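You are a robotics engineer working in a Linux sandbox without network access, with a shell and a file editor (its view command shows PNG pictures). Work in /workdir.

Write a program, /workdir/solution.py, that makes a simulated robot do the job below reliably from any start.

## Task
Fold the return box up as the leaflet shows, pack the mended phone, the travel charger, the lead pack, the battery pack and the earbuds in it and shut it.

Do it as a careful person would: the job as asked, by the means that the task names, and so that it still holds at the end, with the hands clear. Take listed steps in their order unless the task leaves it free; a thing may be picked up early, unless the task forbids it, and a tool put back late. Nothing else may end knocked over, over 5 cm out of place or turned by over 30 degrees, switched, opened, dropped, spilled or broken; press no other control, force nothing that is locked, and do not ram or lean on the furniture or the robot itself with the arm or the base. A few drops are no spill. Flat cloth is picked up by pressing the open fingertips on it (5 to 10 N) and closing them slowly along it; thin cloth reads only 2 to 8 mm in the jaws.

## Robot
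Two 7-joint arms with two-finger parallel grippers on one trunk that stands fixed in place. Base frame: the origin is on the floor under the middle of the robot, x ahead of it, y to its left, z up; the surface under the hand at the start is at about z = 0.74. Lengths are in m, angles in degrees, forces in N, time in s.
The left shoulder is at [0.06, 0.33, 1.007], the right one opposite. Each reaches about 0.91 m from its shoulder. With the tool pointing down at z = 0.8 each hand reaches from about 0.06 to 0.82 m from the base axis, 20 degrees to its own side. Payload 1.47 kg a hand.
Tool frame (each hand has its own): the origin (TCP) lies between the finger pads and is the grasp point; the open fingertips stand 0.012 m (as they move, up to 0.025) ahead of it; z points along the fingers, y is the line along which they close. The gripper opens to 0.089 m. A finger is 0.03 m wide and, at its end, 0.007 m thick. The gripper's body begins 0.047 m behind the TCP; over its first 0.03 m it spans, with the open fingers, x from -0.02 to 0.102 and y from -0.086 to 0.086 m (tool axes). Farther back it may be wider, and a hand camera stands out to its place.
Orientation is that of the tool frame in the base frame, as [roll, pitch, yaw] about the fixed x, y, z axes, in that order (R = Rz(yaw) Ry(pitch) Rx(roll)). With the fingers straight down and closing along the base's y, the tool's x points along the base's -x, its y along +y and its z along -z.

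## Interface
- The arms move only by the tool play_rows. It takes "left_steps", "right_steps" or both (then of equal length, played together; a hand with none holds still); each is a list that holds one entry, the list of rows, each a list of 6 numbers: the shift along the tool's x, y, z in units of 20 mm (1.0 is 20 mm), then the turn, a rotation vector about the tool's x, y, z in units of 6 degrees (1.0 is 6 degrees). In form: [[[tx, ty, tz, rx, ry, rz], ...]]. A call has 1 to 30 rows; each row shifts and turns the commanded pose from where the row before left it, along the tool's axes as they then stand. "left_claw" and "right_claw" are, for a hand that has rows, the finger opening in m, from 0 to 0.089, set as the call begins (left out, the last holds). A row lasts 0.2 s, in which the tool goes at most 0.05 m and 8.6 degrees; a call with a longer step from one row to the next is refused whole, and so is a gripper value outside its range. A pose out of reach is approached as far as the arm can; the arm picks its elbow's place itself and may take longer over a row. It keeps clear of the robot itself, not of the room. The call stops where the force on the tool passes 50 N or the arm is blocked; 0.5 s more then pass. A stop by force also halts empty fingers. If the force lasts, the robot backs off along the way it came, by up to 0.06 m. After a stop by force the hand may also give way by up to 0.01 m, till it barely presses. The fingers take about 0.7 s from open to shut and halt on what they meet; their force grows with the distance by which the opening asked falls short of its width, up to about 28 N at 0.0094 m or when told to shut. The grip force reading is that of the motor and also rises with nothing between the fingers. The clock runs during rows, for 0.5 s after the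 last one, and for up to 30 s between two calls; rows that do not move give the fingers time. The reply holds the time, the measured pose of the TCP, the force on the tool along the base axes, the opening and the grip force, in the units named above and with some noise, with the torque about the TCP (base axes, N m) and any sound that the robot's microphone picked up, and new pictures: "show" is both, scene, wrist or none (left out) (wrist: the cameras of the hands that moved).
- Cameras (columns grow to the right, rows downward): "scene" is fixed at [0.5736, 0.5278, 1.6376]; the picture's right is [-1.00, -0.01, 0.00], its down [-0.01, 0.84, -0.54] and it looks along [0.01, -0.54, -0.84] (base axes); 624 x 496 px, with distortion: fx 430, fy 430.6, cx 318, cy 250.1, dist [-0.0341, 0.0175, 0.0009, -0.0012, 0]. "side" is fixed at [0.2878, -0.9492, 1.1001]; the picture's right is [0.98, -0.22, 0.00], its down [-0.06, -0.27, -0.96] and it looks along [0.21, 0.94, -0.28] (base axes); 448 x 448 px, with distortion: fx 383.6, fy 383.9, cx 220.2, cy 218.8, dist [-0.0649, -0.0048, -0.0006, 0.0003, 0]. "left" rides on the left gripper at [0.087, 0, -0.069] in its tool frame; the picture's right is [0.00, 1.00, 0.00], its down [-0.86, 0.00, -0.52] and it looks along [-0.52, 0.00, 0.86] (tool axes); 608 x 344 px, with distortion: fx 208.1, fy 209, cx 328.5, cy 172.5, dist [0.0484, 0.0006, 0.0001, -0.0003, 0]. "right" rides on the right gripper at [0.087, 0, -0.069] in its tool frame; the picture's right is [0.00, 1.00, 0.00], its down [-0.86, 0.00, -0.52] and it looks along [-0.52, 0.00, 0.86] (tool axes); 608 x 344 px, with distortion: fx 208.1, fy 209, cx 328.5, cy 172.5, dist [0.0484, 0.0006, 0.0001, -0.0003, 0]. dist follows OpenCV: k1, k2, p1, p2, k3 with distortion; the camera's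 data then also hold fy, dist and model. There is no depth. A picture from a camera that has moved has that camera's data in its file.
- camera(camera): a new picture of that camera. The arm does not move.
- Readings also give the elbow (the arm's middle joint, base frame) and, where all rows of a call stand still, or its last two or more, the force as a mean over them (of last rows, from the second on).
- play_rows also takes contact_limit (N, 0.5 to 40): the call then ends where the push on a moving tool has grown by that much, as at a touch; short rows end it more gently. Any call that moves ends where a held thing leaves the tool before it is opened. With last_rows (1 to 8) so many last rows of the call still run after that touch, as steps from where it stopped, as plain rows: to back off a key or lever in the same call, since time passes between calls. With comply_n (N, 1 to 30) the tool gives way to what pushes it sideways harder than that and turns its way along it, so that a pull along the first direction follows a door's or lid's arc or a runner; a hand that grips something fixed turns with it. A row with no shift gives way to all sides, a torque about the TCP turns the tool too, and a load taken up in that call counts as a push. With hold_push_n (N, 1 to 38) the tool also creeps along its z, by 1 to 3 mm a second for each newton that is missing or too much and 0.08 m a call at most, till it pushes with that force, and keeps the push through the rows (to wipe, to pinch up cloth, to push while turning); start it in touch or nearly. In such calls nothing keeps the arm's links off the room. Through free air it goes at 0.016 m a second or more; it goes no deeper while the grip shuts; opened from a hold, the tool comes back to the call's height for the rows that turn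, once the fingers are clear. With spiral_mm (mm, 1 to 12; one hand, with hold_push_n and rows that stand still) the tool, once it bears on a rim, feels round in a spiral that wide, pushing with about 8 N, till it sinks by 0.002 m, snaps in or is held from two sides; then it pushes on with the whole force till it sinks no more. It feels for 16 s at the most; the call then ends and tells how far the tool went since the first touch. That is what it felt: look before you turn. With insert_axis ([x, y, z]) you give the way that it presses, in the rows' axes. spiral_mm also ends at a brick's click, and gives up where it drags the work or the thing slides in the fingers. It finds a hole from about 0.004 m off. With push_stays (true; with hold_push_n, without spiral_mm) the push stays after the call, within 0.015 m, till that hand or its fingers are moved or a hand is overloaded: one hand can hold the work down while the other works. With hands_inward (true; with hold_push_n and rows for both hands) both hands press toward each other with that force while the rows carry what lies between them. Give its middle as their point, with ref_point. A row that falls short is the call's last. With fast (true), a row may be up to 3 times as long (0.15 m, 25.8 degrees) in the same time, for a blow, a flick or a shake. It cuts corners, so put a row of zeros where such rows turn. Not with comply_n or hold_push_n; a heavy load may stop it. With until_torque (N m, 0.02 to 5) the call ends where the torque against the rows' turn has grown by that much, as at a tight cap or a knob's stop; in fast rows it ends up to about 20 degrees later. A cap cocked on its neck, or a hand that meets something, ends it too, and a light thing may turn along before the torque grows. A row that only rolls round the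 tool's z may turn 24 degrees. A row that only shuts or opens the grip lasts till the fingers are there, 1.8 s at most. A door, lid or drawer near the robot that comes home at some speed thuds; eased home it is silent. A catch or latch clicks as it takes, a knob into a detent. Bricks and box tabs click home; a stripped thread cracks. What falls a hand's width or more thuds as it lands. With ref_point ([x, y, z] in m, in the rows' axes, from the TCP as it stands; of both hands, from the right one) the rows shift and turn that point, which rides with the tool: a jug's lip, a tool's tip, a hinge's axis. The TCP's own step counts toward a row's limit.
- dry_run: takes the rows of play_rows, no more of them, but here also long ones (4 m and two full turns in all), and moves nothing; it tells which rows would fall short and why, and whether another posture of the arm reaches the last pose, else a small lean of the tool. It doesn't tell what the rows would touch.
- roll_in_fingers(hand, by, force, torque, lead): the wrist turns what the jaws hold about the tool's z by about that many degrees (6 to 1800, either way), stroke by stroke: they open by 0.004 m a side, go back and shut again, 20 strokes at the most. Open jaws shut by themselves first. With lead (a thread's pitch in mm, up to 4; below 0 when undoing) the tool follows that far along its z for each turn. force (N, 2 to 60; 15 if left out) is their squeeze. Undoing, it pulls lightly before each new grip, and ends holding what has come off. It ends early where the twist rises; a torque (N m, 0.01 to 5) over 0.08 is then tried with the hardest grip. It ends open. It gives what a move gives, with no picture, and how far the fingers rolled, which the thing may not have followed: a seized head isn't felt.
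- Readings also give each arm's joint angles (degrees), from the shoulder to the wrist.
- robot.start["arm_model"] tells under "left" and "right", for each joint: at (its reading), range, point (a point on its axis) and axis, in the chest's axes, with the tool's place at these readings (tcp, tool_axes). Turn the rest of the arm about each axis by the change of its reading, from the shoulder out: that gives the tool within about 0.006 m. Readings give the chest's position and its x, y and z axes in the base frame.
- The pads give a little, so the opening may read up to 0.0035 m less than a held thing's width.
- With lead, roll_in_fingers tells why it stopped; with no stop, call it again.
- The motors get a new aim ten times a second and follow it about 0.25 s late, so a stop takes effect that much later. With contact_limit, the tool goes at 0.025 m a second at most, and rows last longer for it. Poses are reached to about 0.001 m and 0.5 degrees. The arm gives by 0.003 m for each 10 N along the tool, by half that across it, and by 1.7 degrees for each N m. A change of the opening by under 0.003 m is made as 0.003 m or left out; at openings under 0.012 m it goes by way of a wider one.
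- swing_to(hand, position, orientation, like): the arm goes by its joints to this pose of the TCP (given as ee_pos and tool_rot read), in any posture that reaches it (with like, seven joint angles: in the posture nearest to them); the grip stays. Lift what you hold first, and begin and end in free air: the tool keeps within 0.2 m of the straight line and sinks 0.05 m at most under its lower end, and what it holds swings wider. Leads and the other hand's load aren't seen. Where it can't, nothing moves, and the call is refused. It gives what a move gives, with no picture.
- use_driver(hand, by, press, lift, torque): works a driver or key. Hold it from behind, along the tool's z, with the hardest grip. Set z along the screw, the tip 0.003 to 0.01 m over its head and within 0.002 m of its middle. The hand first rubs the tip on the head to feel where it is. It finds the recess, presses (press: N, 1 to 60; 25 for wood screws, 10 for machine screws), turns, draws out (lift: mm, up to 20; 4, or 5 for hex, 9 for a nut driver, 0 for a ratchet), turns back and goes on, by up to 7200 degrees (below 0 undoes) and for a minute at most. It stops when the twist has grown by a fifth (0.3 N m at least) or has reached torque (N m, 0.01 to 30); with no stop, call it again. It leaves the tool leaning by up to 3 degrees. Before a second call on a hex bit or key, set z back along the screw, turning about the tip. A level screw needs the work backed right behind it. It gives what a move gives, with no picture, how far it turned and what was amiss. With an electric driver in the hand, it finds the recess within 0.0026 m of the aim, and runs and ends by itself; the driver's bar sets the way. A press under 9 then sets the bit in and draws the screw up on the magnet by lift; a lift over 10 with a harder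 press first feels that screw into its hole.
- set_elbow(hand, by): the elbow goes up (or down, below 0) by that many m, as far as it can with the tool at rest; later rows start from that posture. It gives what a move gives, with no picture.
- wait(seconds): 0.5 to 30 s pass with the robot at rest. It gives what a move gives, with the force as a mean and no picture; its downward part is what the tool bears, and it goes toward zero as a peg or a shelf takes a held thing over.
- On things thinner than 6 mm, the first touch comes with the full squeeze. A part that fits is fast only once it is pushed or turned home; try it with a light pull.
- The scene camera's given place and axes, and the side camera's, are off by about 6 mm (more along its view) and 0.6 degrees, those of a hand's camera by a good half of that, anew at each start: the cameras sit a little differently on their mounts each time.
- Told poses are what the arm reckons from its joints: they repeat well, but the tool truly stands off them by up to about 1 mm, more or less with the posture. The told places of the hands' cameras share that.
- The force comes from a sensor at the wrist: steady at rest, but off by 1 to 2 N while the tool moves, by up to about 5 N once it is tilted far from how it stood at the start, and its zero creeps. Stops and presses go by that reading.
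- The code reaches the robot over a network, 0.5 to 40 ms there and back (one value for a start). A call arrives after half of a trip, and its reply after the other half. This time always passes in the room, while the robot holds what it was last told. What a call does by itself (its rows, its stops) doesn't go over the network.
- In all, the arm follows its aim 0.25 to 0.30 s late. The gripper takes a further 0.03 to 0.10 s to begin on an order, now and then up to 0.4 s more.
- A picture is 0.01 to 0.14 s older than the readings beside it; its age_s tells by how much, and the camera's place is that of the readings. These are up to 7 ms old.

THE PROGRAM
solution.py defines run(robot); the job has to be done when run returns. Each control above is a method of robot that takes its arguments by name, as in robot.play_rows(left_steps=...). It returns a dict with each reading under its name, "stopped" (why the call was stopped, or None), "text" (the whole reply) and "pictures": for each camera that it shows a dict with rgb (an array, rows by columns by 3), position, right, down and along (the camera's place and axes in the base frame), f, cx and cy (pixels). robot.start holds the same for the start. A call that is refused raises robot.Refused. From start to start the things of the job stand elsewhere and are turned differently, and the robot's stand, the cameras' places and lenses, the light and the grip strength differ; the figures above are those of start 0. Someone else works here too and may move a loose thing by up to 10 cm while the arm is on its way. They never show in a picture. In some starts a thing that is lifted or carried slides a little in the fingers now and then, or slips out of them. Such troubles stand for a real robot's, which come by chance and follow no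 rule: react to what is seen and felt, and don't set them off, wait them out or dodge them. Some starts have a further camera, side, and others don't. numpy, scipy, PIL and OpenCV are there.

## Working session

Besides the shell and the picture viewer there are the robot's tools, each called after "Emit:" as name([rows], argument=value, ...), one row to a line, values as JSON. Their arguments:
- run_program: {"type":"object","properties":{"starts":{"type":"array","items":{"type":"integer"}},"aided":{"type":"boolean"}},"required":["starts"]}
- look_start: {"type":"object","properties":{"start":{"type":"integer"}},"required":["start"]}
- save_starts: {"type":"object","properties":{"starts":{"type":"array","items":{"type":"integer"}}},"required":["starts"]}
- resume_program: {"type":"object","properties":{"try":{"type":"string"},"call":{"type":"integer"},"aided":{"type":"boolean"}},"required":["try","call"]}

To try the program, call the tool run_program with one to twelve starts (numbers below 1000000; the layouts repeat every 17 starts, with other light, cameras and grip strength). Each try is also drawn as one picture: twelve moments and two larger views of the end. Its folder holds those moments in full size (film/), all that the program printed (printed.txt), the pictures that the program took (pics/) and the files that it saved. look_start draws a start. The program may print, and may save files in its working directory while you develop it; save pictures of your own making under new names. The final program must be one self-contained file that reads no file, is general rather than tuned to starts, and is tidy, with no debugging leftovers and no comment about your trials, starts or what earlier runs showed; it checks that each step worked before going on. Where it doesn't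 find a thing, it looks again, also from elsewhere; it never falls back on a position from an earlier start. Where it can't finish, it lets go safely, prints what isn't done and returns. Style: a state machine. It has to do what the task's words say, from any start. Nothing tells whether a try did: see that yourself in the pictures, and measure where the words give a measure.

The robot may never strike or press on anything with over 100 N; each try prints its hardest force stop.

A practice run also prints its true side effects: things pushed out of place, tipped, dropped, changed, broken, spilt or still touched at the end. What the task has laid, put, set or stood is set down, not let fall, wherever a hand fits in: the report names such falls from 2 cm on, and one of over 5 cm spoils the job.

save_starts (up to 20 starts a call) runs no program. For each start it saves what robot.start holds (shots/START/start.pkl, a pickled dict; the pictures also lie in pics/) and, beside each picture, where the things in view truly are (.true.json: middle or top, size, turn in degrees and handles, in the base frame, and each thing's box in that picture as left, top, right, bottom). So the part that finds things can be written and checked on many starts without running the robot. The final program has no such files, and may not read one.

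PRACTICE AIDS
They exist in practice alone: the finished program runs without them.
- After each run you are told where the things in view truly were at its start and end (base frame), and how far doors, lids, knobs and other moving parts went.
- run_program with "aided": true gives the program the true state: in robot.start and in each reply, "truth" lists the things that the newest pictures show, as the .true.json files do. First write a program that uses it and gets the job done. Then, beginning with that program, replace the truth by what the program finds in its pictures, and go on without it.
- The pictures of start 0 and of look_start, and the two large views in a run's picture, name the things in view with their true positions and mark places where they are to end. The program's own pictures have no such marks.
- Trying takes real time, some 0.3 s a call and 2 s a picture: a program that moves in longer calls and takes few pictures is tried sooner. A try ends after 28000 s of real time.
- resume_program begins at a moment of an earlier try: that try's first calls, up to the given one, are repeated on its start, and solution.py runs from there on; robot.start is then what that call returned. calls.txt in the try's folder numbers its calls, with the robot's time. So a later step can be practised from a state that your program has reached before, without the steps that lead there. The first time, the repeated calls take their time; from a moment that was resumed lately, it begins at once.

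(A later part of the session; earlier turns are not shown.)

```bash
cd /workdir && cat runs/034_start11/log.txt | cut -c1-200; tail -3 runs/034_start11/calls.txt
```

```text
#3 348s  L(209,21,75.5) F(0,0,-0) R(-77,-1,33.5) F(-1,-0,-1) w70.1 | RS89 LS89 LLW90 RLW94 WT85 FW89 LF53 BW37 box(1,1,0,t0)
#5 350s a60 L(153,21,112.2) F(1,0,-1) R(-77,-1,33.9) F(-1,-1,-0) w70.1 | RS89 LS89 LLW90 RLW94 WT85 FW89 LF53 L3 BW60 box(1,1,0,t0)
#6 351s a90 L(74,20,134.1) F(1,-0,-1) R(-77,-1,33.8) F(-1,-0,-0) w70.1 | RS89 LS89 LLW90 RLW94 WT85 FW89 LF53 L7 BW88 box(1,1,0,t0)
#8 352s l(20, 0.075, 10) L(52,20,120.2) F(2,0,2) R(-77,-1,33.7) F(-3,-1,0) w70.1 | RS89 LLW90 RLW94 LBE90 WT85 FW89 LF53 L20 BW91 IW94 box(0,0,0,t0)
#9 353s l(40, 0.06, 20) L(38,20,97.0) F(2,-0,2) R(-77,-0,33.6) F(-3,-1,-0) w70.1 | LS89 LLW90 RLW94 LBE90 WT85 FW89 LF53 L40 BW91 IW94 box(1,-0,0,t0)
#10 354s l(64, 0.05) L(31,20,72.9) F(1,-1,2) R(-76,-0,33.8) F(-2,-0,-1) w70.1 | LS89 LLW90 RLW94 LBE90 WT85 FW89 LF53 L64 BW90 IW94 box(1,1,0,t0)
call 10
#12 356s  L(31,21,72.6) F(0,-0,2) R(-94,0,94.7) F(-0,-0,-0) w70.1 | LS89 LLW90 RBE90 LBE90 WT85 FW89 LF53 L65 BW90 IW94 box(1,1,0,t0)
#13 357s f(-0.067, 0.076) L(31,21,72.1) F(0,0,-0) R(-80,-0,75.8) F(-1,0,0) w70.1 | LS89 LLW90 RBE90 LBE90 WT85 FW89 LF62 L67 BW90 IW94 box(1,1,0,t0)
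#14 358s f(-0.053, 0.057) L(32,21,72.3) F(0,0,-0) R(-67,-0,56.9) F(-1,-1,1) w70.1 | LS89 LLW90 LBE89 WT85 FW89 LF71 L77 BW86 IW94 box(10,-0,0,t0)
#15 359s f(-0.046, 0.0535) L(32,21,72.3) F(-0,0,-1) R(-60,0,53.6) F(-3,-0,3) w70.1 | LS89 LLW90 LBE89 WT85 FW89 LF70 L79 BW86 IW94 box(19,0,0,t0)
#17 360s l72 L(30,20,66.9) F(2,-1,2) R(-60,0,52.5) F(-3,0,1) w70.1 | LS89 LLW90 LBE89 WT85 FW89 LF65 L80 BW86 IW94 box(19,0,0,t0)
#18 361s l80 L(26,20,59.9) F(0,-1,2) R(-62,-0,52.4) F(-1,-0,-0) w70.1 | LS89 LLW90 LBE90 WT85 FW89 LF48 L84 BW90 IW94 box(19,0,0,t0)
#19 362s l87 L(26,20,55.5) F(-0,3,8) R(-66,0,52.3) F(-0,-0,0) w70.1 | LS89 LLW90 LBE90 WT85 FW89 LF31 L86 BW89 IW94 box(19,0,0,t0)
call 19
#20 363s  L(26,20,55.3) F(-0,2,8) R(-52,-0,55.9) F(-1,-0,1) w70.1 | LS89 LLW90 LBE90 WT85 FW89 LF29 L87 BW89 IW94 box(19,0,0,t0)
#21 365s press R(-50,-0,53.0) F(-1,-1,12) w71.6 | LS89 LLW90 LBE89 WT85 FW89 LF8 L90 BW87 IW94 box(19,0,0,t0)
#22 366s  L(14,22,98.5) F(1,2,-1) R(-51,-0,52.8) F(-0,-2,11) w71.6 | LS89 LLW90 LBE89 WT85 FW89 LF8 L90 BW87 IW94 box(19,0,0,t0)
#23 373s wait L(14,21,99.0) F(1,3,-1) R(-51,-1,52.8) F(-1,-3,11) w71.6 | LS89 LLW90 LBE89 WT85 FW89 LF8 L90 BW88 IW94 box(19,0,0,t0)
call 24
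#25 374s  R(-52,-1,118.0) F(-0,-0,-0) w70.1 stopped in row 2 (right hand): the held thing left the tool; the commanded pose is now the measured one | LS89 LLW90 LBE89 WT85 FW89 LF28 L68 BW84 IW94 box(
#26 379s wait L(14,21,99.4) F(0,-0,-0) R(-52,-1,118.0) F(-0,0,-0) w70.1 | LS89 LLW90 LBE89 WT85 FW89 LF28 L68 BW84 IW94 box(19,0,0,t0)
#27 400s wait L(14,21,99.5) F(0,0,-0) R(-52,-1,118.0) F(-0,-0,-0) w70.1 | LS89 LLW90 LBE89 WT85 FW89 LF28 L68 BW84 IW94 box(19,0,0,t0)
192 373.8 s play_rows
193 379.3 s wait
194 399.8 s wait
```

```bash
cd /workdir && ls && cat mk.sh && cat lib.py && cat exp/prim.py
```

```text
__pycache__
exp
lib.py
lib_old.py
mk.sh
mont.py
pics
plan.py
runs
shots
solution.py
start0
tools.py
v
#!/bin/bash
cd /workdir; cat lib.py "$@" > solution.py; python3 -m py_compile solution.py
import numpy as np, cv2, json, pickle
from scipy.spatial.transform import Rotation as Rot
np.set_printoptions(precision=4, suppress=True, linewidth=200)
HANDS=('left','right')
SIGN={'left':1,'right':-1}
OTHER={'left':'right','right':'left'}
def say(*a):
    with open('log.txt','a') as f: print(*a,file=f)
def cos(a): return np.cos(np.radians(a))
def sin(a): return np.sin(np.radians(a))
def unit(v):
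    v=np.asarray(v,float); return v/np.linalg.norm(v)
def T(p,R=None):
    M=np.eye(4); M[:3,3]=p
    if R is not None: M[:3,:3]=R
    return M
def rot(axis,deg): return Rot.from_rotvec(unit(axis)*np.radians(deg)).as_matrix()
def frame(z,x):
    z=unit(z); x=unit(np.asarray(x,float)-z*np.dot(x,z)); return np.c_[x,np.cross(z,x),z]
DOWN=frame([0,0,-1],[-1,0,0])
def att(psi,lu=0,lv=0):
    """fingers down, camera toward heading psi, wrist leaning lu, lv degrees toward +x, +y"""
    return Rot.from_rotvec(np.radians([-lv,lu,0])).as_matrix()@frame([0,0,-1],[cos(psi),sin(psi),0])
def unatt(R,h):
    up=-R[:,2]; s=np.hypot(up[0],up[1]); k=np.degrees(np.arctan2(s,up[2]))/max(s,1e-9)
    lu,lv=up[0]*k,up[1]*k
    x=Rot.from_rotvec(np.radians([-lv,lu,0])).as_matrix().T@R[:,0]
    lo=-215 if h=='left' else -145
    return np.array([(np.degrees(np.arctan2(x[1],x[0]))-lo)%360+lo,lu,lv])
def between(A,B,h,k):
    a,b=unatt(A[:3,:3],h),unatt(B[:3,:3],h)
    return [T(A[:3,3]+(B[:3,3]-A[:3,3])*s,att(*(a+(b-a)*s))) for s in np.arange(1,k+1)/k]
def dist(A,B):
    return np.linalg.norm(A[:3,3]-B[:3,3]), np.degrees(Rot.from_matrix(A[:3,:3].T@B[:3,:3]).magnitude())
def row(A,B):
    D=np.linalg.inv(A)@B
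    return [float(x) for x in np.r_[D[:3,3]/0.02, np.degrees(Rot.from_matrix(D[:3,:3]).as_rotvec())/6]]
def tipz(w): return 0.120098-0.15+np.sqrt(0.055**2-(w/2-0.009)**2)
TIP=np.array([0,0,tipz(0)])
def at(B,p,R,off=TIP):
    Rb=B[:3,:3]@R
    return T((B@np.r_[p,1])[:3]-Rb@np.asarray(off,float),Rb)
class Bot:
    def __init__(s,robot):
        s.r=robot; s.last=robot.start; s.truth={}; s.n=0; s.fresh=set()
        s.note(robot.start)
        s.cmd={h:s.pose(h) for h in HANDS}
        s.B=s.B0=s.boxframe() if 'return box' in s.truth else np.eye(4)
    def sync(s):
        s.B=s.boxframe(); return s.B
    def state(s):
        if 'return box' not in s.truth: return ''
        ab=lambda k:''.join(w[0] for w in k.split()).upper()
        D=np.linalg.inv(s.B)@s.boxframe(); b=s.truth['return box']
        return '| '+' '.join(f"{ab(k)}{v:.0f}" for k,v in s.angles().items() if abs(v)>0.5 and 'return box '+k in s.fresh)+f" box({D[0,3]*1000:.0f},{D[1,3]*1000:.0f},{np.degrees(np.arctan2(D[1,0],D[0,0])):.0f},t{b['tilt']})"
    def note(s,o):
        s.last={**s.last,**o}
        tr=o.get('truth')
        if tr:
            if isinstance(tr,dict): tr=tr.get('things',tr)
            s.fresh={t['name'] for t in tr}
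            for t in tr: s.truth[t['name']]=t
    def pose(s,h):
        return T(s.last[h+'_ee_pos'],Rot.from_euler('xyz',s.last[h+'_tool_rot'],degrees=True).as_matrix())
    def force(s,h): return np.array(s.last[h+'_force'])
    def move(s,left=None,right=None,v=0.045,w=8.2,lc=None,rc=None,hold=0,log=1,tag='',**kw):
        way={h:(p if isinstance(p,list) else [p]) for h,p in (('left',left),('right',right)) if p is not None}
        for h,c in (('left',lc),('right',rc)):
            if c is not None and h not in way: way[h]=[s.cmd[h]]
        n=max(len(p) for p in way.values())
        for h in way: way[h]=[s.cmd[h]]+way[h]+[way[h][-1]]*(n-len(way[h]))
        path={h:[s.cmd[h]] for h in way}
        for i in range(n):
            k=1
            for h in way:
                A,B=way[h][i],way[h][i+1]
                d=dist(A,B)[0]; a=np.linalg.norm(unatt(A[:3,:3],h)-unatt(B[:3,:3],h))
                k=max(k,int(np.ceil(d/v-1e-6)),int(np.ceil(a/w-1e-6)))
            while True:
                seg={h:between(way[h][i],way[h][i+1],h,k) for h in way}
                if all(dist(p,q)[1]<8.55 for h in way for p,q in zip([way[h][i]]+seg[h],seg[h])): break
                k+=1
            for h in way: path[h]+=seg[h]
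        for h in way: path[h]+=[path[h][-1]]*hold
        N=len(path[h])-1
        show=kw.pop('show',None)
        for a in range(0,N,30):
            b=min(N,a+30); args=dict(kw)
            for h in way: args[h+'_steps']=[[row(path[h][i],path[h][i+1]) for i in range(a,b)]]
            if lc is not None: args['left_claw']=lc
            if rc is not None: args['right_claw']=rc
            if show and b==N: args['show']=show
            o=s.r.play_rows(**args); s.note(o); s.n+=1
            for h in way: s.cmd[h]=path[h][b]
            if 'out of reach' in o['text']:
                s.log(way,o,tag); raise RuntimeError('reach')
            if o['stopped'] or 'hold_push_n' in kw or 'comply_n' in kw:
                for h in HANDS: s.cmd[h]=s.pose(h)
            if o['stopped']:
                if 'contact_limit' not in kw and 'held thing' not in o['text']: s.log(way,o,tag); raise RuntimeError('stop')
                break
        if log: s.log(HANDS if log==2 else way,o,tag)
        return o
    def go(s,h,p,claw=None,**kw):
        return s.move(**{h:p,h[0]+'c':claw},**kw)
    def wait(s,t,tag='wait'):
        while t>0:
            o=s.r.wait(seconds=min(t,30)); s.note(o); s.n+=1; t-=30
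            if tag: s.log(HANDS,o,tag)
    def log(s,hs,o,tag=''):
        msg=f"#{s.n} {o['clock']:.0f}s {tag}"
        for h in hs:
            d,a=dist(s.cmd[h],s.pose(h))
            p=(np.linalg.inv(s.B)@s.pose(h)@[0,0,tipz(s.last[h+'_width']),1])[:3]*1000; F=s.B[:3,:3].T@s.force(h)
            msg+=f" {h[0].upper()}({p[0]:.0f},{p[1]:.0f},{p[2]:.1f}) F({F[0]:.0f},{F[1]:.0f},{F[2]:.0f})"+(f" w{s.last[h+'_width']*1000:.1f}" if s.last[h+'_width']>0.001 else '')
        extra=[l for l in o['text'].split('\n') if not l.startswith(('clock','left_','right_','chest','left joints allow','right joints allow'))]
        say(msg,*[e[:130] for e in extra],s.state())
    def cam(s,c):
        o=s.r.camera(camera=c); s.note(o); s.n+=1
        return o['pictures'][c]
    def boxframe(s):
        b=s.truth['return box']; c=np.array(b['centre']); c[2]=0.74
        return T(c,rot([0,0,1],(b['yaw']+180)%180-90))
    def angles(s):
        return {n[11:]:t['now'] for n,t in s.truth.items() if 'now' in t}
    def press(s,h,n=20,bias=(0,0)):
        P=s.cmd[h]; R=P[:3,:3]
        back=unit(np.array([0.06,SIGN[h]*0.33])-P[:2,3])*0.0035*n/20+s.B[:2,:2]@np.array(bias)
        Q=lambda k:T(P[:3,3]+np.r_[back*k,0],R)
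        s.go(h,[Q(0),Q(0),Q(0),Q(0.33),Q(0.67),Q(1)],hold=2,hold_push_n=n,push_stays=True,insert_axis=list(R.T@[0,0,-1]),tag='press')
    def up(s,h,z):
        P=s.cmd[h].copy(); P[2,3]=max(P[2,3],0.74+z+tipz(0)); return P

def hold_at(b,h,p,R,worker=None,z=0.09,n=20,bias=(0,0)):
    """holder presses at box point p while the other hand goes to its approach pose"""
    o=OTHER[h]; B=b.B
    way={h:[b.up(h,z),at(B,[p[0],p[1],z],R),at(B,[p[0],p[1],0.025],R),at(B,[p[0],p[1],0.011],R),at(B,[p[0],p[1],0.005],R)]}
    if worker is not None:
        W=worker.copy(); W[2,3]=max(W[2,3],0.74+z+tipz(0))
        way[o]=[b.up(o,z),W,worker]
    b.move(**way,lc=0,rc=0,log=0)
    b.press(h,n,bias)
    b.sync()
class Crease:
    def __init__(s,b,p,psi_out,L,lean=0,turn=180):
        s.b=b; s.p=np.array([p[0],p[1],0]); s.n=np.array([cos(psi_out),sin(psi_out),0]); s.L=L
        s.R=att(psi_out+turn,*(lean*s.n[:2])); d=-att(psi_out+turn).T@s.n
        s.e=np.array([0.0147*d[0],0.007*d[1],tipz(0)])
    def xy(s,d,z): return at(s.b.B,s.p+s.n*d+[0,0,z],s.R,s.e)
    def arc(s,a,r):
        z0=np.interp(a,[0,60,180],[0.0,0.0,0.0028])
        return s.xy(r*cos(a),z0+r*sin(a))
def fold_flat(b,h,c,peak,dwell,log=1,N=12):
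    L=c.L
    for attempt in range(3):
        off,F0=engage(b,h,lambda d,z:c.xy(L+d,z),-b.B[:3,:3]@c.n,N,floor=attempt==0)
        def P(a,r=None):
            k=np.interp(a,[0,60,100],[1,1,0])
            return shifted(c.arc(a,L-(1-k)*0.009 if r is None else r),off*k)
        b.go(h,[P(a) for a in (3,8,15,24,34,45)],tag='45',log=log)
        b.go(h,[P(a) for a in (56,68,80)],tag='80',hold=2,log=log)
        if np.linalg.norm(b.force(h)-F0)>1.2: break
        b.go(h,[c.xy(0.01,L+0.012),c.xy(L+0.008,L+0.012)],log=0); N+=2
    else: raise RuntimeError('no lift')
    b.go(h,[P(a) for a in np.r_[np.linspace(90,peak-14,int((peak-104)/14)+2),peak-7,peak]],hold=1,tag='peak',log=log)
    if dwell: b.wait(dwell)
    b.go(h,[P(a) for a in np.linspace(peak,120,int((peak-120)/20)+2)[1:]]+[P(105),P(85,L-0.004),P(72,L+0.003),P(72,L+0.02)],tag='rest',log=log)
def ear_pose(b,sg,tau,s,e,R):
    a=np.array([0,sg*cos(s),sin(s)]); m=np.array([0,-sg*sin(s),cos(s)]); U=np.array([tau,0,0.])
    d=U*cos(e)+m*sin(e); o=U*sin(e)-m*cos(e)
    H=np.array([tau*0.058,sg*0.1115,0.0014])
    pts=np.array([[x,y*t,-z] for x in(-0.015,0.015) for y in(-1,1) for t,z in((0.007,0),(0.011,0.035))])@R.T
    return at(b.B,H+a*0.009+d*0.036+o*(0.0014-(pts@o).min()),R)
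def fold_ear(b,h,tau,s,R,peak=142,dwell=4):
    sg=SIGN[h]; P=lambda e:ear_pose(b,sg,tau,s,e,R)
    S=P(-55); S2=S.copy(); S2[2,3]=0.74+0.075+tipz(0)
    b.go(h,[b.up(h,0.075),S2,shifted(S,[0,0,0.012]),S],log=0)
    b.go(h,[P(e) for e in np.linspace(-35,peak,12)],hold=int(dwell*5),tag='ear')
    E=P(peak-45); E2=E.copy(); E2[2,3]=0.74+0.075+tipz(0)
    b.go(h,[P(peak-15),P(peak-30),E,E2],tag='ear rest')
def side_and_ears(b,h):
    sg=SIGN[h]; o=OTHER[h]
    c=Crease(b,[-0.015,sg*0.1115],sg*90,0.0472)
    hold_at(b,o,[0.02,-sg*0.062],att(0,0,-sg*12),c.xy(0.053,0.03),n=28,bias=(0,sg*0.002))
    fold_flat(b,h,c,160,6)
    for tau in (-1,1):
        b.sync(); fold_ear(b,h,tau,89,att(-sg*90,0,-sg*4) if tau<0 else att(-sg*135,0,-sg*4))
def shifted(P,d): return T(P[:3,3]+d,P[:3,:3])
def engage(b,h,P,inward,N,floor=True,tag=''):
    """P(d,z): pose d outside the edge. Returns the offset (base) that gives a straight preload N"""
    b.go(h,[P(0.006,0.012),P(0.006,0.003)],hold=2,log=0); F0=b.force(h)
    off=np.zeros(3)
    if floor:
        for z in (-0.0005,-0.0015,-0.0025):
            b.go(h,P(0.006,z),hold=2,log=0); f=(b.force(h)-F0)[2]
            if f>0.8: break
        off[2]=z+max(0,f-1.2)/3300
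    else: off[2]=0.0015
    off+=inward*N/1700
    b.go(h,[shifted(P(0.001,0),[0,0,off[2]]),shifted(P(0,0),off)],hold=2,tag=tag+'e0')
    for k in range(3):
        F=b.force(h)-F0
        err=(F+inward*N)*[1,1,0]
        if np.linalg.norm(err)<2 and F[2]<3: break
        off+=err/2200; off[2]+=max(0,F[2]-1.5)/4000
        b.go(h,shifted(P(0,0),off),hold=2,tag=tag+'e%d'%(k+1))
    say('off',b.B[:3,:3].T@off*1000)
    return off,F0
def front_wall(b):
    h='left'; V=0.0625
    R=att(90,0,0)
    ys=np.sign(R[0,1])
    def far(u,z,w=0.0,R=R,th=0.007): return at(b.B,[u,V,z],R,[0,ys*(w/2+th),tipz(w)])
    E=-0.1625; H=-0.0615; L=H-E
    hold_at(b,'right',[0.02,-0.05],att(0,0,-14),far(-0.169,0.03),n=30,bias=(-0.002,0))
    U=b.B[:3,0]
    off,F0=engage(b,h,lambda d,z:far(E-d,z),U,8)
    arc=lambda a,r:shifted(far(H-r*cos(a),r*sin(a)),off)
    for aa in ((2,5,8,12),(16,20),(23,26)):
        b.go(h,[arc(a,L-np.interp(a,[0,5,12,20,26],[0,0.001,0.004,0.008,0.012])) for a in aa],tag=f's{aa[-1]}')
    b.go(h,[arc(18,L),far(E-0.008,0.02)],tag='release')
    b.sync()
    off,F0=engage(b,h,lambda d,z:far(E+0.001-d,z),U,6,floor=False)
    for aa in ((3,7,12),(17,22),(28,35,42),(50,60,70),(80,90,100)):
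        b.go(h,[shifted(far(H-r*cos(a),r*sin(a)),off*np.interp(a,[0,30,70],[1,1,0])) for a in aa for r in [L-np.interp(a,[0,12,22,42,60,100],[0.001,0.006,0.012,0.02,0.024,0.021])]],tag=f'a{aa[-1]}')
    if abs(b.angles()['front wall'])<45: return
    top=lambda a,r,w:far(H+0.001-r*cos(a),0.0484+r*sin(a),w)
    b.go(h,[top(125,0.038,0)],tag='t125')
    b.go(h,[top(140,0.04,0)],tag='t140')
    W=0.058
    b.go(h,[top(140,0.04,W)],claw=W,hold=2,tag='open')
    b.go(h,[top(155,0.041,W),top(170,0.041,W),top(180,0.042,W)],tag='t180',show='wrist')
    def strad(near,far,z): w=far-near; return at(b.B,[near+w/2,V,z],R,[0,0,tipz(w)])
    for near,far,z in ((-0.083,-0.025,0.040),(-0.074,-0.026,0.036),(-0.066,-0.026,0.032),(-0.064,-0.028,0.025),(-0.0635,-0.034,0.019),(-0.063,-0.041,0.016),(-0.063,-0.048,0.015),(-0.0625,-0.054,0.015)):
        b.go(h,[strad(near,far,z)],claw=far-near,hold=2,tag=f'{near} {far}',show='wrist' if z==0.025 else None)
        if b.force(h)[2]>25: return
    b.go(h,b.cmd[h],claw=0.0,hold=3,tag='squeeze',show='wrist')
    b.go(h,b.cmd[h],claw=0.025,hold=3,tag='free')
    b.move(left=b.up('left',0.1),right=b.up('right',0.1),show='both',tag='done')
```

```bash
cd /workdir && cat exp/prim2.py && cat exp/shut.py && cat exp/e10.py exp/e11.py exp/e19.py && cat tools.py
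```

```text
def fold2(b,h,c,peak,dwell,N=12,log=1):
    L=c.L; inward=-b.B[:3,:3]@c.n
    for attempt in range(3):
        off,F0=engage(b,h,lambda d,z:c.xy(L+d,z),inward,N)
        b.go(h,[shifted(c.arc(a,L),off*(1+a/250)) for a in (3,8,15,23,32)],tag='s1',hold=1,log=log)
        b.go(h,[c.xy(L+0.006,0.016),c.xy(L+0.006,0.005),c.xy(L+0.005,0.002)],hold=1,tag='release',log=log)
        P=lambda a:c.xy(L*cos(a)-np.interp(a,[15,45,90],[0.005,0.005,0.0]),max(0.0015,L*sin(a)-0.009))
        b.go(h,[P(a) for a in (15,22,30,38,48)],tag='s2',log=log)
        b.go(h,[P(a) for a in (58,70,82)],tag='82',hold=2,log=log)
        if np.linalg.norm(b.force(h)-F0)>1.2: break
        b.go(h,[c.xy(0.01,L+0.012),c.xy(L+0.008,L+0.012)],log=0); N+=2
    else: raise RuntimeError('no lift')
    P=lambda a,r=L-0.009:c.arc(a,r)
    b.go(h,[P(a) for a in np.r_[np.linspace(95,peak-14,int((peak-104)/14)+2),peak-7,peak]],hold=1,tag='peak',log=log)
    if dwell: b.wait(dwell)
    b.go(h,[P(a) for a in np.linspace(peak,120,int((peak-120)/20)+2)[1:]]+[P(105),P(85,L-0.004),P(72,L+0.003),P(72,L+0.02)],tag='rest',log=log)
def about(B,u,z,a):
    """turn about the box's v axis through (u,z); positive lifts what lies behind it"""
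    return B@T([u,0,z])@T([0,0,0],rot([0,-1,0],a))@T([-u,0,-z])@np.linalg.inv(B)
def raise_lid(b,top=75):
    h='left'; R=att(0)
    G=lambda z:at(b.B,[0.168,0.106,z],R,[0,0,0])
    hold_at(b,'right',[0.02,-0.02],att(-90,-10,-15),G(0.08),n=15)
    b.go(h,[G(0.08),G(0.05),G(0.031)],claw=0.03,hold=1,log=0)
    b.go(h,G(0.031),claw=0,hold=3,tag='pinch',show='wrist')
    for aa in ((8,16,24),(32,40,48),np.linspace(56,top,3)):
        b.go(h,[about(b.B,0.0615,0.0014,a)@G(0.031) for a in aa],tag=f'a{aa[-1]}')
    b.wait(2)
    b.go(h,[about(b.B,0.0615,0.0014,a)@G(0.031) for a in (60,50,42)],tag='back')
    b.go(h,b.cmd[h],claw=0.03,hold=3,tag='open')
    P=about(b.B,0.0615,0.0014,42)@G(0.08)
    b.move(left=[P,at(b.B,[0.1,0.13,0.17],R)],right=b.up('right',0.09),show='both',log=2)
PLACES={'mended phone':('left',0.022,0.0,90,0),'travel charger':('left',-0.0225,0.029,0,0),'earbuds':('right',-0.0225,-0.028,0,0),
        'lead pack':('right',0.003,-0.078,-90,0),'battery pack':('right',0.002,0.077,-90,0)}
def yaw_of(B): return np.degrees(np.arctan2(B[1,0],B[0,0]))
def pack(b,name):
    h,u,v,psi,_=PLACES[name]; t=b.truth[name]; W=np.eye(4); W[2,3]=0.74
    w=t['size'][0]; H=t['size'][2]; g=H-0.011
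    target=psi+yaw_of(b.B)
    p=(t['yaw']+90-target+90)%180-90+target
    G=lambda z:at(W,[t['centre'][0],t['centre'][1],z],att(p),[0,0,tipz(w)])
    b.go(h,[b.up(h,0.09),G(0.09),G(0.04),G(g+0.006),G(g)],claw=min(0.088,w+0.02),log=0)
    b.go(h,G(g),claw=0,hold=4,tag='grip '+name)
    Q=lambda z:at(b.B,[u,v,z],att(psi),[0,0,tipz(w)])
    b.go(h,[G(g+0.06),Q(g+0.06),Q(g+0.03),Q(g+0.012),Q(g+0.006),Q(g+0.0035)],hold=2,tag='set')
    b.go(h,b.cmd[h],claw=w+0.005,hold=2,tag='open')
    b.go(h,[Q(0.09),at(b.B,[0,SIGN[h]*0.22,0.14],att(0))],log=0)
def shut(b):
    h='left'
    c=Crease(b,[0.0615,0.035],0,0.161,turn=90)
    R=att(175-max(0,yaw_of(b.B)-10),-22,-6); e=np.array([-0.0147,0,tipz(0)])
    G=lambda u,z:at(b.B,[u,-0.03,z],R,e)
    b.move(left=[b.up(h,0.19),c.xy(0.15,0.19)],right=[b.up('right',0.12),G(-0.075,0.12)],lc=0,rc=0,log=0)
    b.move(left=[c.xy(0.15,0.1),c.xy(0.14,0.08)],right=[G(-0.075,0.04),G(-0.0635,0.04)],log=2)
    b.cam('left')
    P=lambda a:c.xy(0.159*cos(a)-0.002,0.159*sin(a)-0.025)
    for aa in ((45,55,65),(75,85),(92,)):
        b.go(h,[P(a) for a in aa],tag=f'a{aa[-1]}',log=2)
    Q=lambda l,r:c.xy(-r*sin(l)+0.0014*cos(l),0.0486+r*cos(l)+0.0014*sin(l))
    b.cam('scene')
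    for ll in (((10,0.08),(20,0.075)),((30,0.068),(40,0.06)),((48,0.055),),((56,0.05),),((64,0.046),)):
        b.go(h,[Q(*l) for l in ll],tag=f'l{ll[-1]}',hold=1,log=2)
        if np.linalg.norm(b.force(h))>15: return
    say('call',b.n); b.cam('right')
    A=lambda a,r=0.03:G(-0.038+r*cos(a)-0.0014*sin(a)*-1*-1*0-0.0014*abs(sin(a)),0.1015+r*sin(a))
    b.go('right',[G(-0.09,0.05),G(-0.095,0.10),A(185,0.033)],log=2)
    for aa in ((200,212),(224,236),(246,254)):
        b.go('right',[A(a) for a in aa],tag=f'f{aa[-1]}',log=2,hold=1)
    b.go('right',[G(-0.047,0.068)],log=2)
    for l,z in ((68,0.062),(72,0.058),(76,0.058)):
        b.move(left=Q(l+2,0.046),right=G(-0.047,z),tag=f'l{l}',log=2,hold=1)
    say('call',b.n)
    b.go('right',[G(-0.06,0.062),G(-0.09,0.08)],log=2)
    for l in (82,88,93,97):
        b.go(h,Q(l,0.046),tag=f'l{l}',hold=1)
        if np.linalg.norm(b.force(h))>25: break
    b.wait(8); b.cam('scene'); say('call',b.n)
    for z in (0.055,0.065,0.11):
        b.go(h,c.xy(-0.046,z),tag='off',hold=1)
    b.cam('left'); b.wait(5)
def shut(b):
    h='left'; VL=0.02
    RL=lambda lv:att(20-yaw_of(b.B)*0,0,lv); eL=np.array([-0.0147,0,tipz(0)])
    Lp=lambda u,z,lv=0:at(b.B,[u,VL,z],att(0,0,lv),eL)
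    psi=180
    G=lambda u,z,lu,w=0.07:at(b.B,[u,0.0,z],att(psi,lu,0),[-0.0147,0,tipz(w)])
    b.move(left=[b.up(h,0.19),Lp(0.2,0.19)],right=[b.up('right',0.12),G(-0.075,0.12,-22)],lc=0,rc=0.07,log=0)
    b.move(left=[Lp(0.2,0.1),Lp(0.195,0.075)],right=[G(-0.075,0.04,-22),G(-0.0635,0.04,-22)],log=2)
    b.cam('left')
    P=lambda a:Lp(0.0615+0.159*cos(a)-0.002,0.159*sin(a)-0.025)
    for aa in ((40,50,60),(70,80,90)):
        b.go(h,[P(a) for a in aa],tag=f'a{aa[-1]}',log=2)
    Q=lambda l,r,lv=25:Lp(0.0615-r*sin(l)+0.0014*cos(l),0.0486+r*cos(l)+0.0014*sin(l),lv)
    b.cam('scene')
    for ll in (((10,0.08,5),(20,0.075,10)),((30,0.068,15),(40,0.06,20)),((50,0.055),(58,0.05),(64,0.05))):
        b.go(h,[Q(*l) for l in ll],tag=f'l{ll[-1]}',hold=1,log=2)
        if np.linalg.norm(b.force(h))>15: return
    say('call',b.n); b.cam('right')
    b.go('right',[G(-0.09,0.045,-22),G(-0.092,0.095,0),G(-0.08,0.095,0)],log=2)
    for aa in (((-0.072,0.09),(-0.067,0.076)),((-0.06,0.065),(-0.053,0.057)),((-0.046,0.0535),)):
        b.go('right',[G(*a,0) for a in aa],tag=f'f{aa[-1]}',log=2,hold=1)
        if np.linalg.norm(b.force('right'))>20: return
    b.cam('right')
    for l,u in ((72,-0.046),(80,-0.048),(87,-0.052)):
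        b.move(left=Q(l,0.05),right=G(u,0.0535,0),tag=f'l{l}',log=2,hold=1)
        if np.linalg.norm(b.force(h))>25: return
    say('call',b.n)
    b.go('right',[G(-0.06,0.056,0),G(-0.06,0.085,0),G(-0.038,0.085,0),G(-0.038,0.056,0)],log=2)
    b.press('right',12)
    b.go(h,Lp(0.0,0.1,25),log=2)
    b.wait(6); b.cam('scene'); say('call',b.n)
    b.go('right',b.up('right',0.12),show='both')
    b.wait(5); b.wait(20)
def run(robot):
    b=Bot(robot); b.cam('scene'); b.sync()
    shut(b)
def run(robot):
    b=Bot(robot); h='left'; V=0.0625; R=att(90,0,0)
    def strad(near,far,z): w=far-near; return at(b.B,[near+w/2,V,z],R,[0,0,tipz(w)])
    for near,far,z in ((-0.065,-0.028,0.014),(-0.065,-0.028,0.006),(-0.066,-0.035,0.006),(-0.066,-0.042,0.006),(-0.065,-0.049,0.006),(-0.0635,-0.054,0.006)):
        b.go(h,[strad(near,far,z)],claw=far-near,hold=2,tag=f'{near} {far}')
        if b.force(h)[2]>25: return
    b.go(h,b.cmd[h],claw=0.0,hold=3,tag='squeeze',show='wrist')
    b.go(h,strad(-0.0645,-0.056,0.006),hold=2,tag='down')
    b.go(h,b.cmd[h],claw=0.03,hold=3,tag='free')
    b.go(h,b.cmd[h],claw=0.06,hold=3,tag='free')
    b.move(left=b.up('left',0.1),right=b.up('right',0.1),show='both',tag='done')
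def run(robot):
    b=Bot(robot); b.cam('scene'); b.sync()
    h='left'; R=att(0,0,0)
    b.go(h,[at(b.B,[-0.058,0.0,0.09],R),at(b.B,[-0.058,0.0,0.062],R),at(b.B,[-0.058,0.0,0.055],R)],claw=0,tag='over')
    b.press(h,12)
    b.go(h,b.up(h,0.1),tag='up')
    for h in HANDS:
        sg=SIGN[h]; o=OTHER[h]
        c=Crease(b,[0.179,sg*0.1075],sg*90,0.038)
        hold_at(b,o,[0.175,-sg*0.058],att(0,0,-sg*12),c.xy(0.044,0.03),n=28,bias=(0,sg*0.002))
        b.cam('scene')
        fold_flat(b,h,c,160,6,N=10)
    say('call',b.n)
    c=Crease(b,[0.2214,0.01],0,0.039,flip=True)
    b.move(left=b.up('left',0.09),right=b.up('right',0.09),log=0)
    b.go('left',c.xy(0.045,0.09),log=0)
    hold_at(b,'right',[0.125,0.0],att(-90,-25,0),c.xy(0.045,0.03),n=30,bias=(0.002,0))
    b.cam('scene')
    fold_flat(b,'left',c,135,5,N=14)
    b.move(left=b.up('left',0.09),right=b.up('right',0.09),show='both')
def run(robot):
    b=Bot(robot); b.cam('scene'); b.sync()
    c=Crease(b,[0.2214,0.01],0,0.039,turn=90)
    b.go('left',c.xy(0.045,0.09),log=0)
    hold_at(b,'right',[0.125,0.0],att(-90,-25,0),c.xy(0.045,0.03),n=30,bias=(0.002,0))
    b.cam('left')
    fold2(b,'left',c,110,0,N=14)
    b.move(left=b.up('left',0.07),right=b.up('right',0.09),log=2); say('call',b.n)
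    raise_lid(b,84); say('call',b.n)
    b.move(left=at(b.B,[0,0.22,0.17],att(0)),right=at(b.B,[0,-0.22,0.14],att(0)),show='both',log=0); b.sync()
    for n in PLACES: pack(b,n)
    b.cam('scene'); b.sync(); say('call',b.n)
    for n in PLACES: say(n,np.linalg.inv(b.B)@np.r_[b.truth[n]['centre'],1])
    shut(b)
import numpy as np, cv2, json, pickle, glob
from lib import *
def project(pic,P):
    P=np.asarray(P,float); d=P-np.array(pic['position'])
    z=d@np.array(pic['along']); x=d@np.array(pic['right'])/z; y=d@np.array(pic['down'])/z
    k1,k2,p1,p2,k3=pic['dist']; r2=x*x+y*y; f=1+r2*(k1+r2*(k2+r2*k3))
    u=pic['f']*(x*f+2*p1*x*y+p2*(r2+2*x*x))+pic['cx']; v=pic['fy']*(y*f+p1*(r2+2*y*y)+2*p2*x*y)+pic['cy']
    bad=(z<=0.01)|(r2>4)
    return np.stack([np.where(bad,-1e4,u),np.where(bad,-1e4,v)],-1)
def loadpic(png):
    p=json.load(open(png[:-4]+'.json')); p['rgb']=cv2.imread(png)[...,::-1].copy(); return p
def truth(s):
    seen={}
    for f in glob.glob(f'shots/{s}/pics/*.true.json'):
        for t in json.load(open(f))['things']: seen[t['name']]=t
    return seen
def boxT(s):
    b=truth(s)['return box']; c=np.array(b['centre']); c[2]=0.74
    return T(c,rot([0,0,1],b['yaw']+90))
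def rectify(pic,B,ur,vr,res,z=0.0):
    u,v=np.meshgrid(np.arange(ur[1],ur[0],-res),np.arange(vr[1],vr[0],-res),indexing='ij')
    P=np.stack([u,v,0*u+z,0*u+1],-1)@B.T
    m=project(pic,P[...,:3]).astype(np.float32)
    return cv2.remap(pic['rgb'],m[...,0],m[...,1],cv2.INTER_LINEAR)
```

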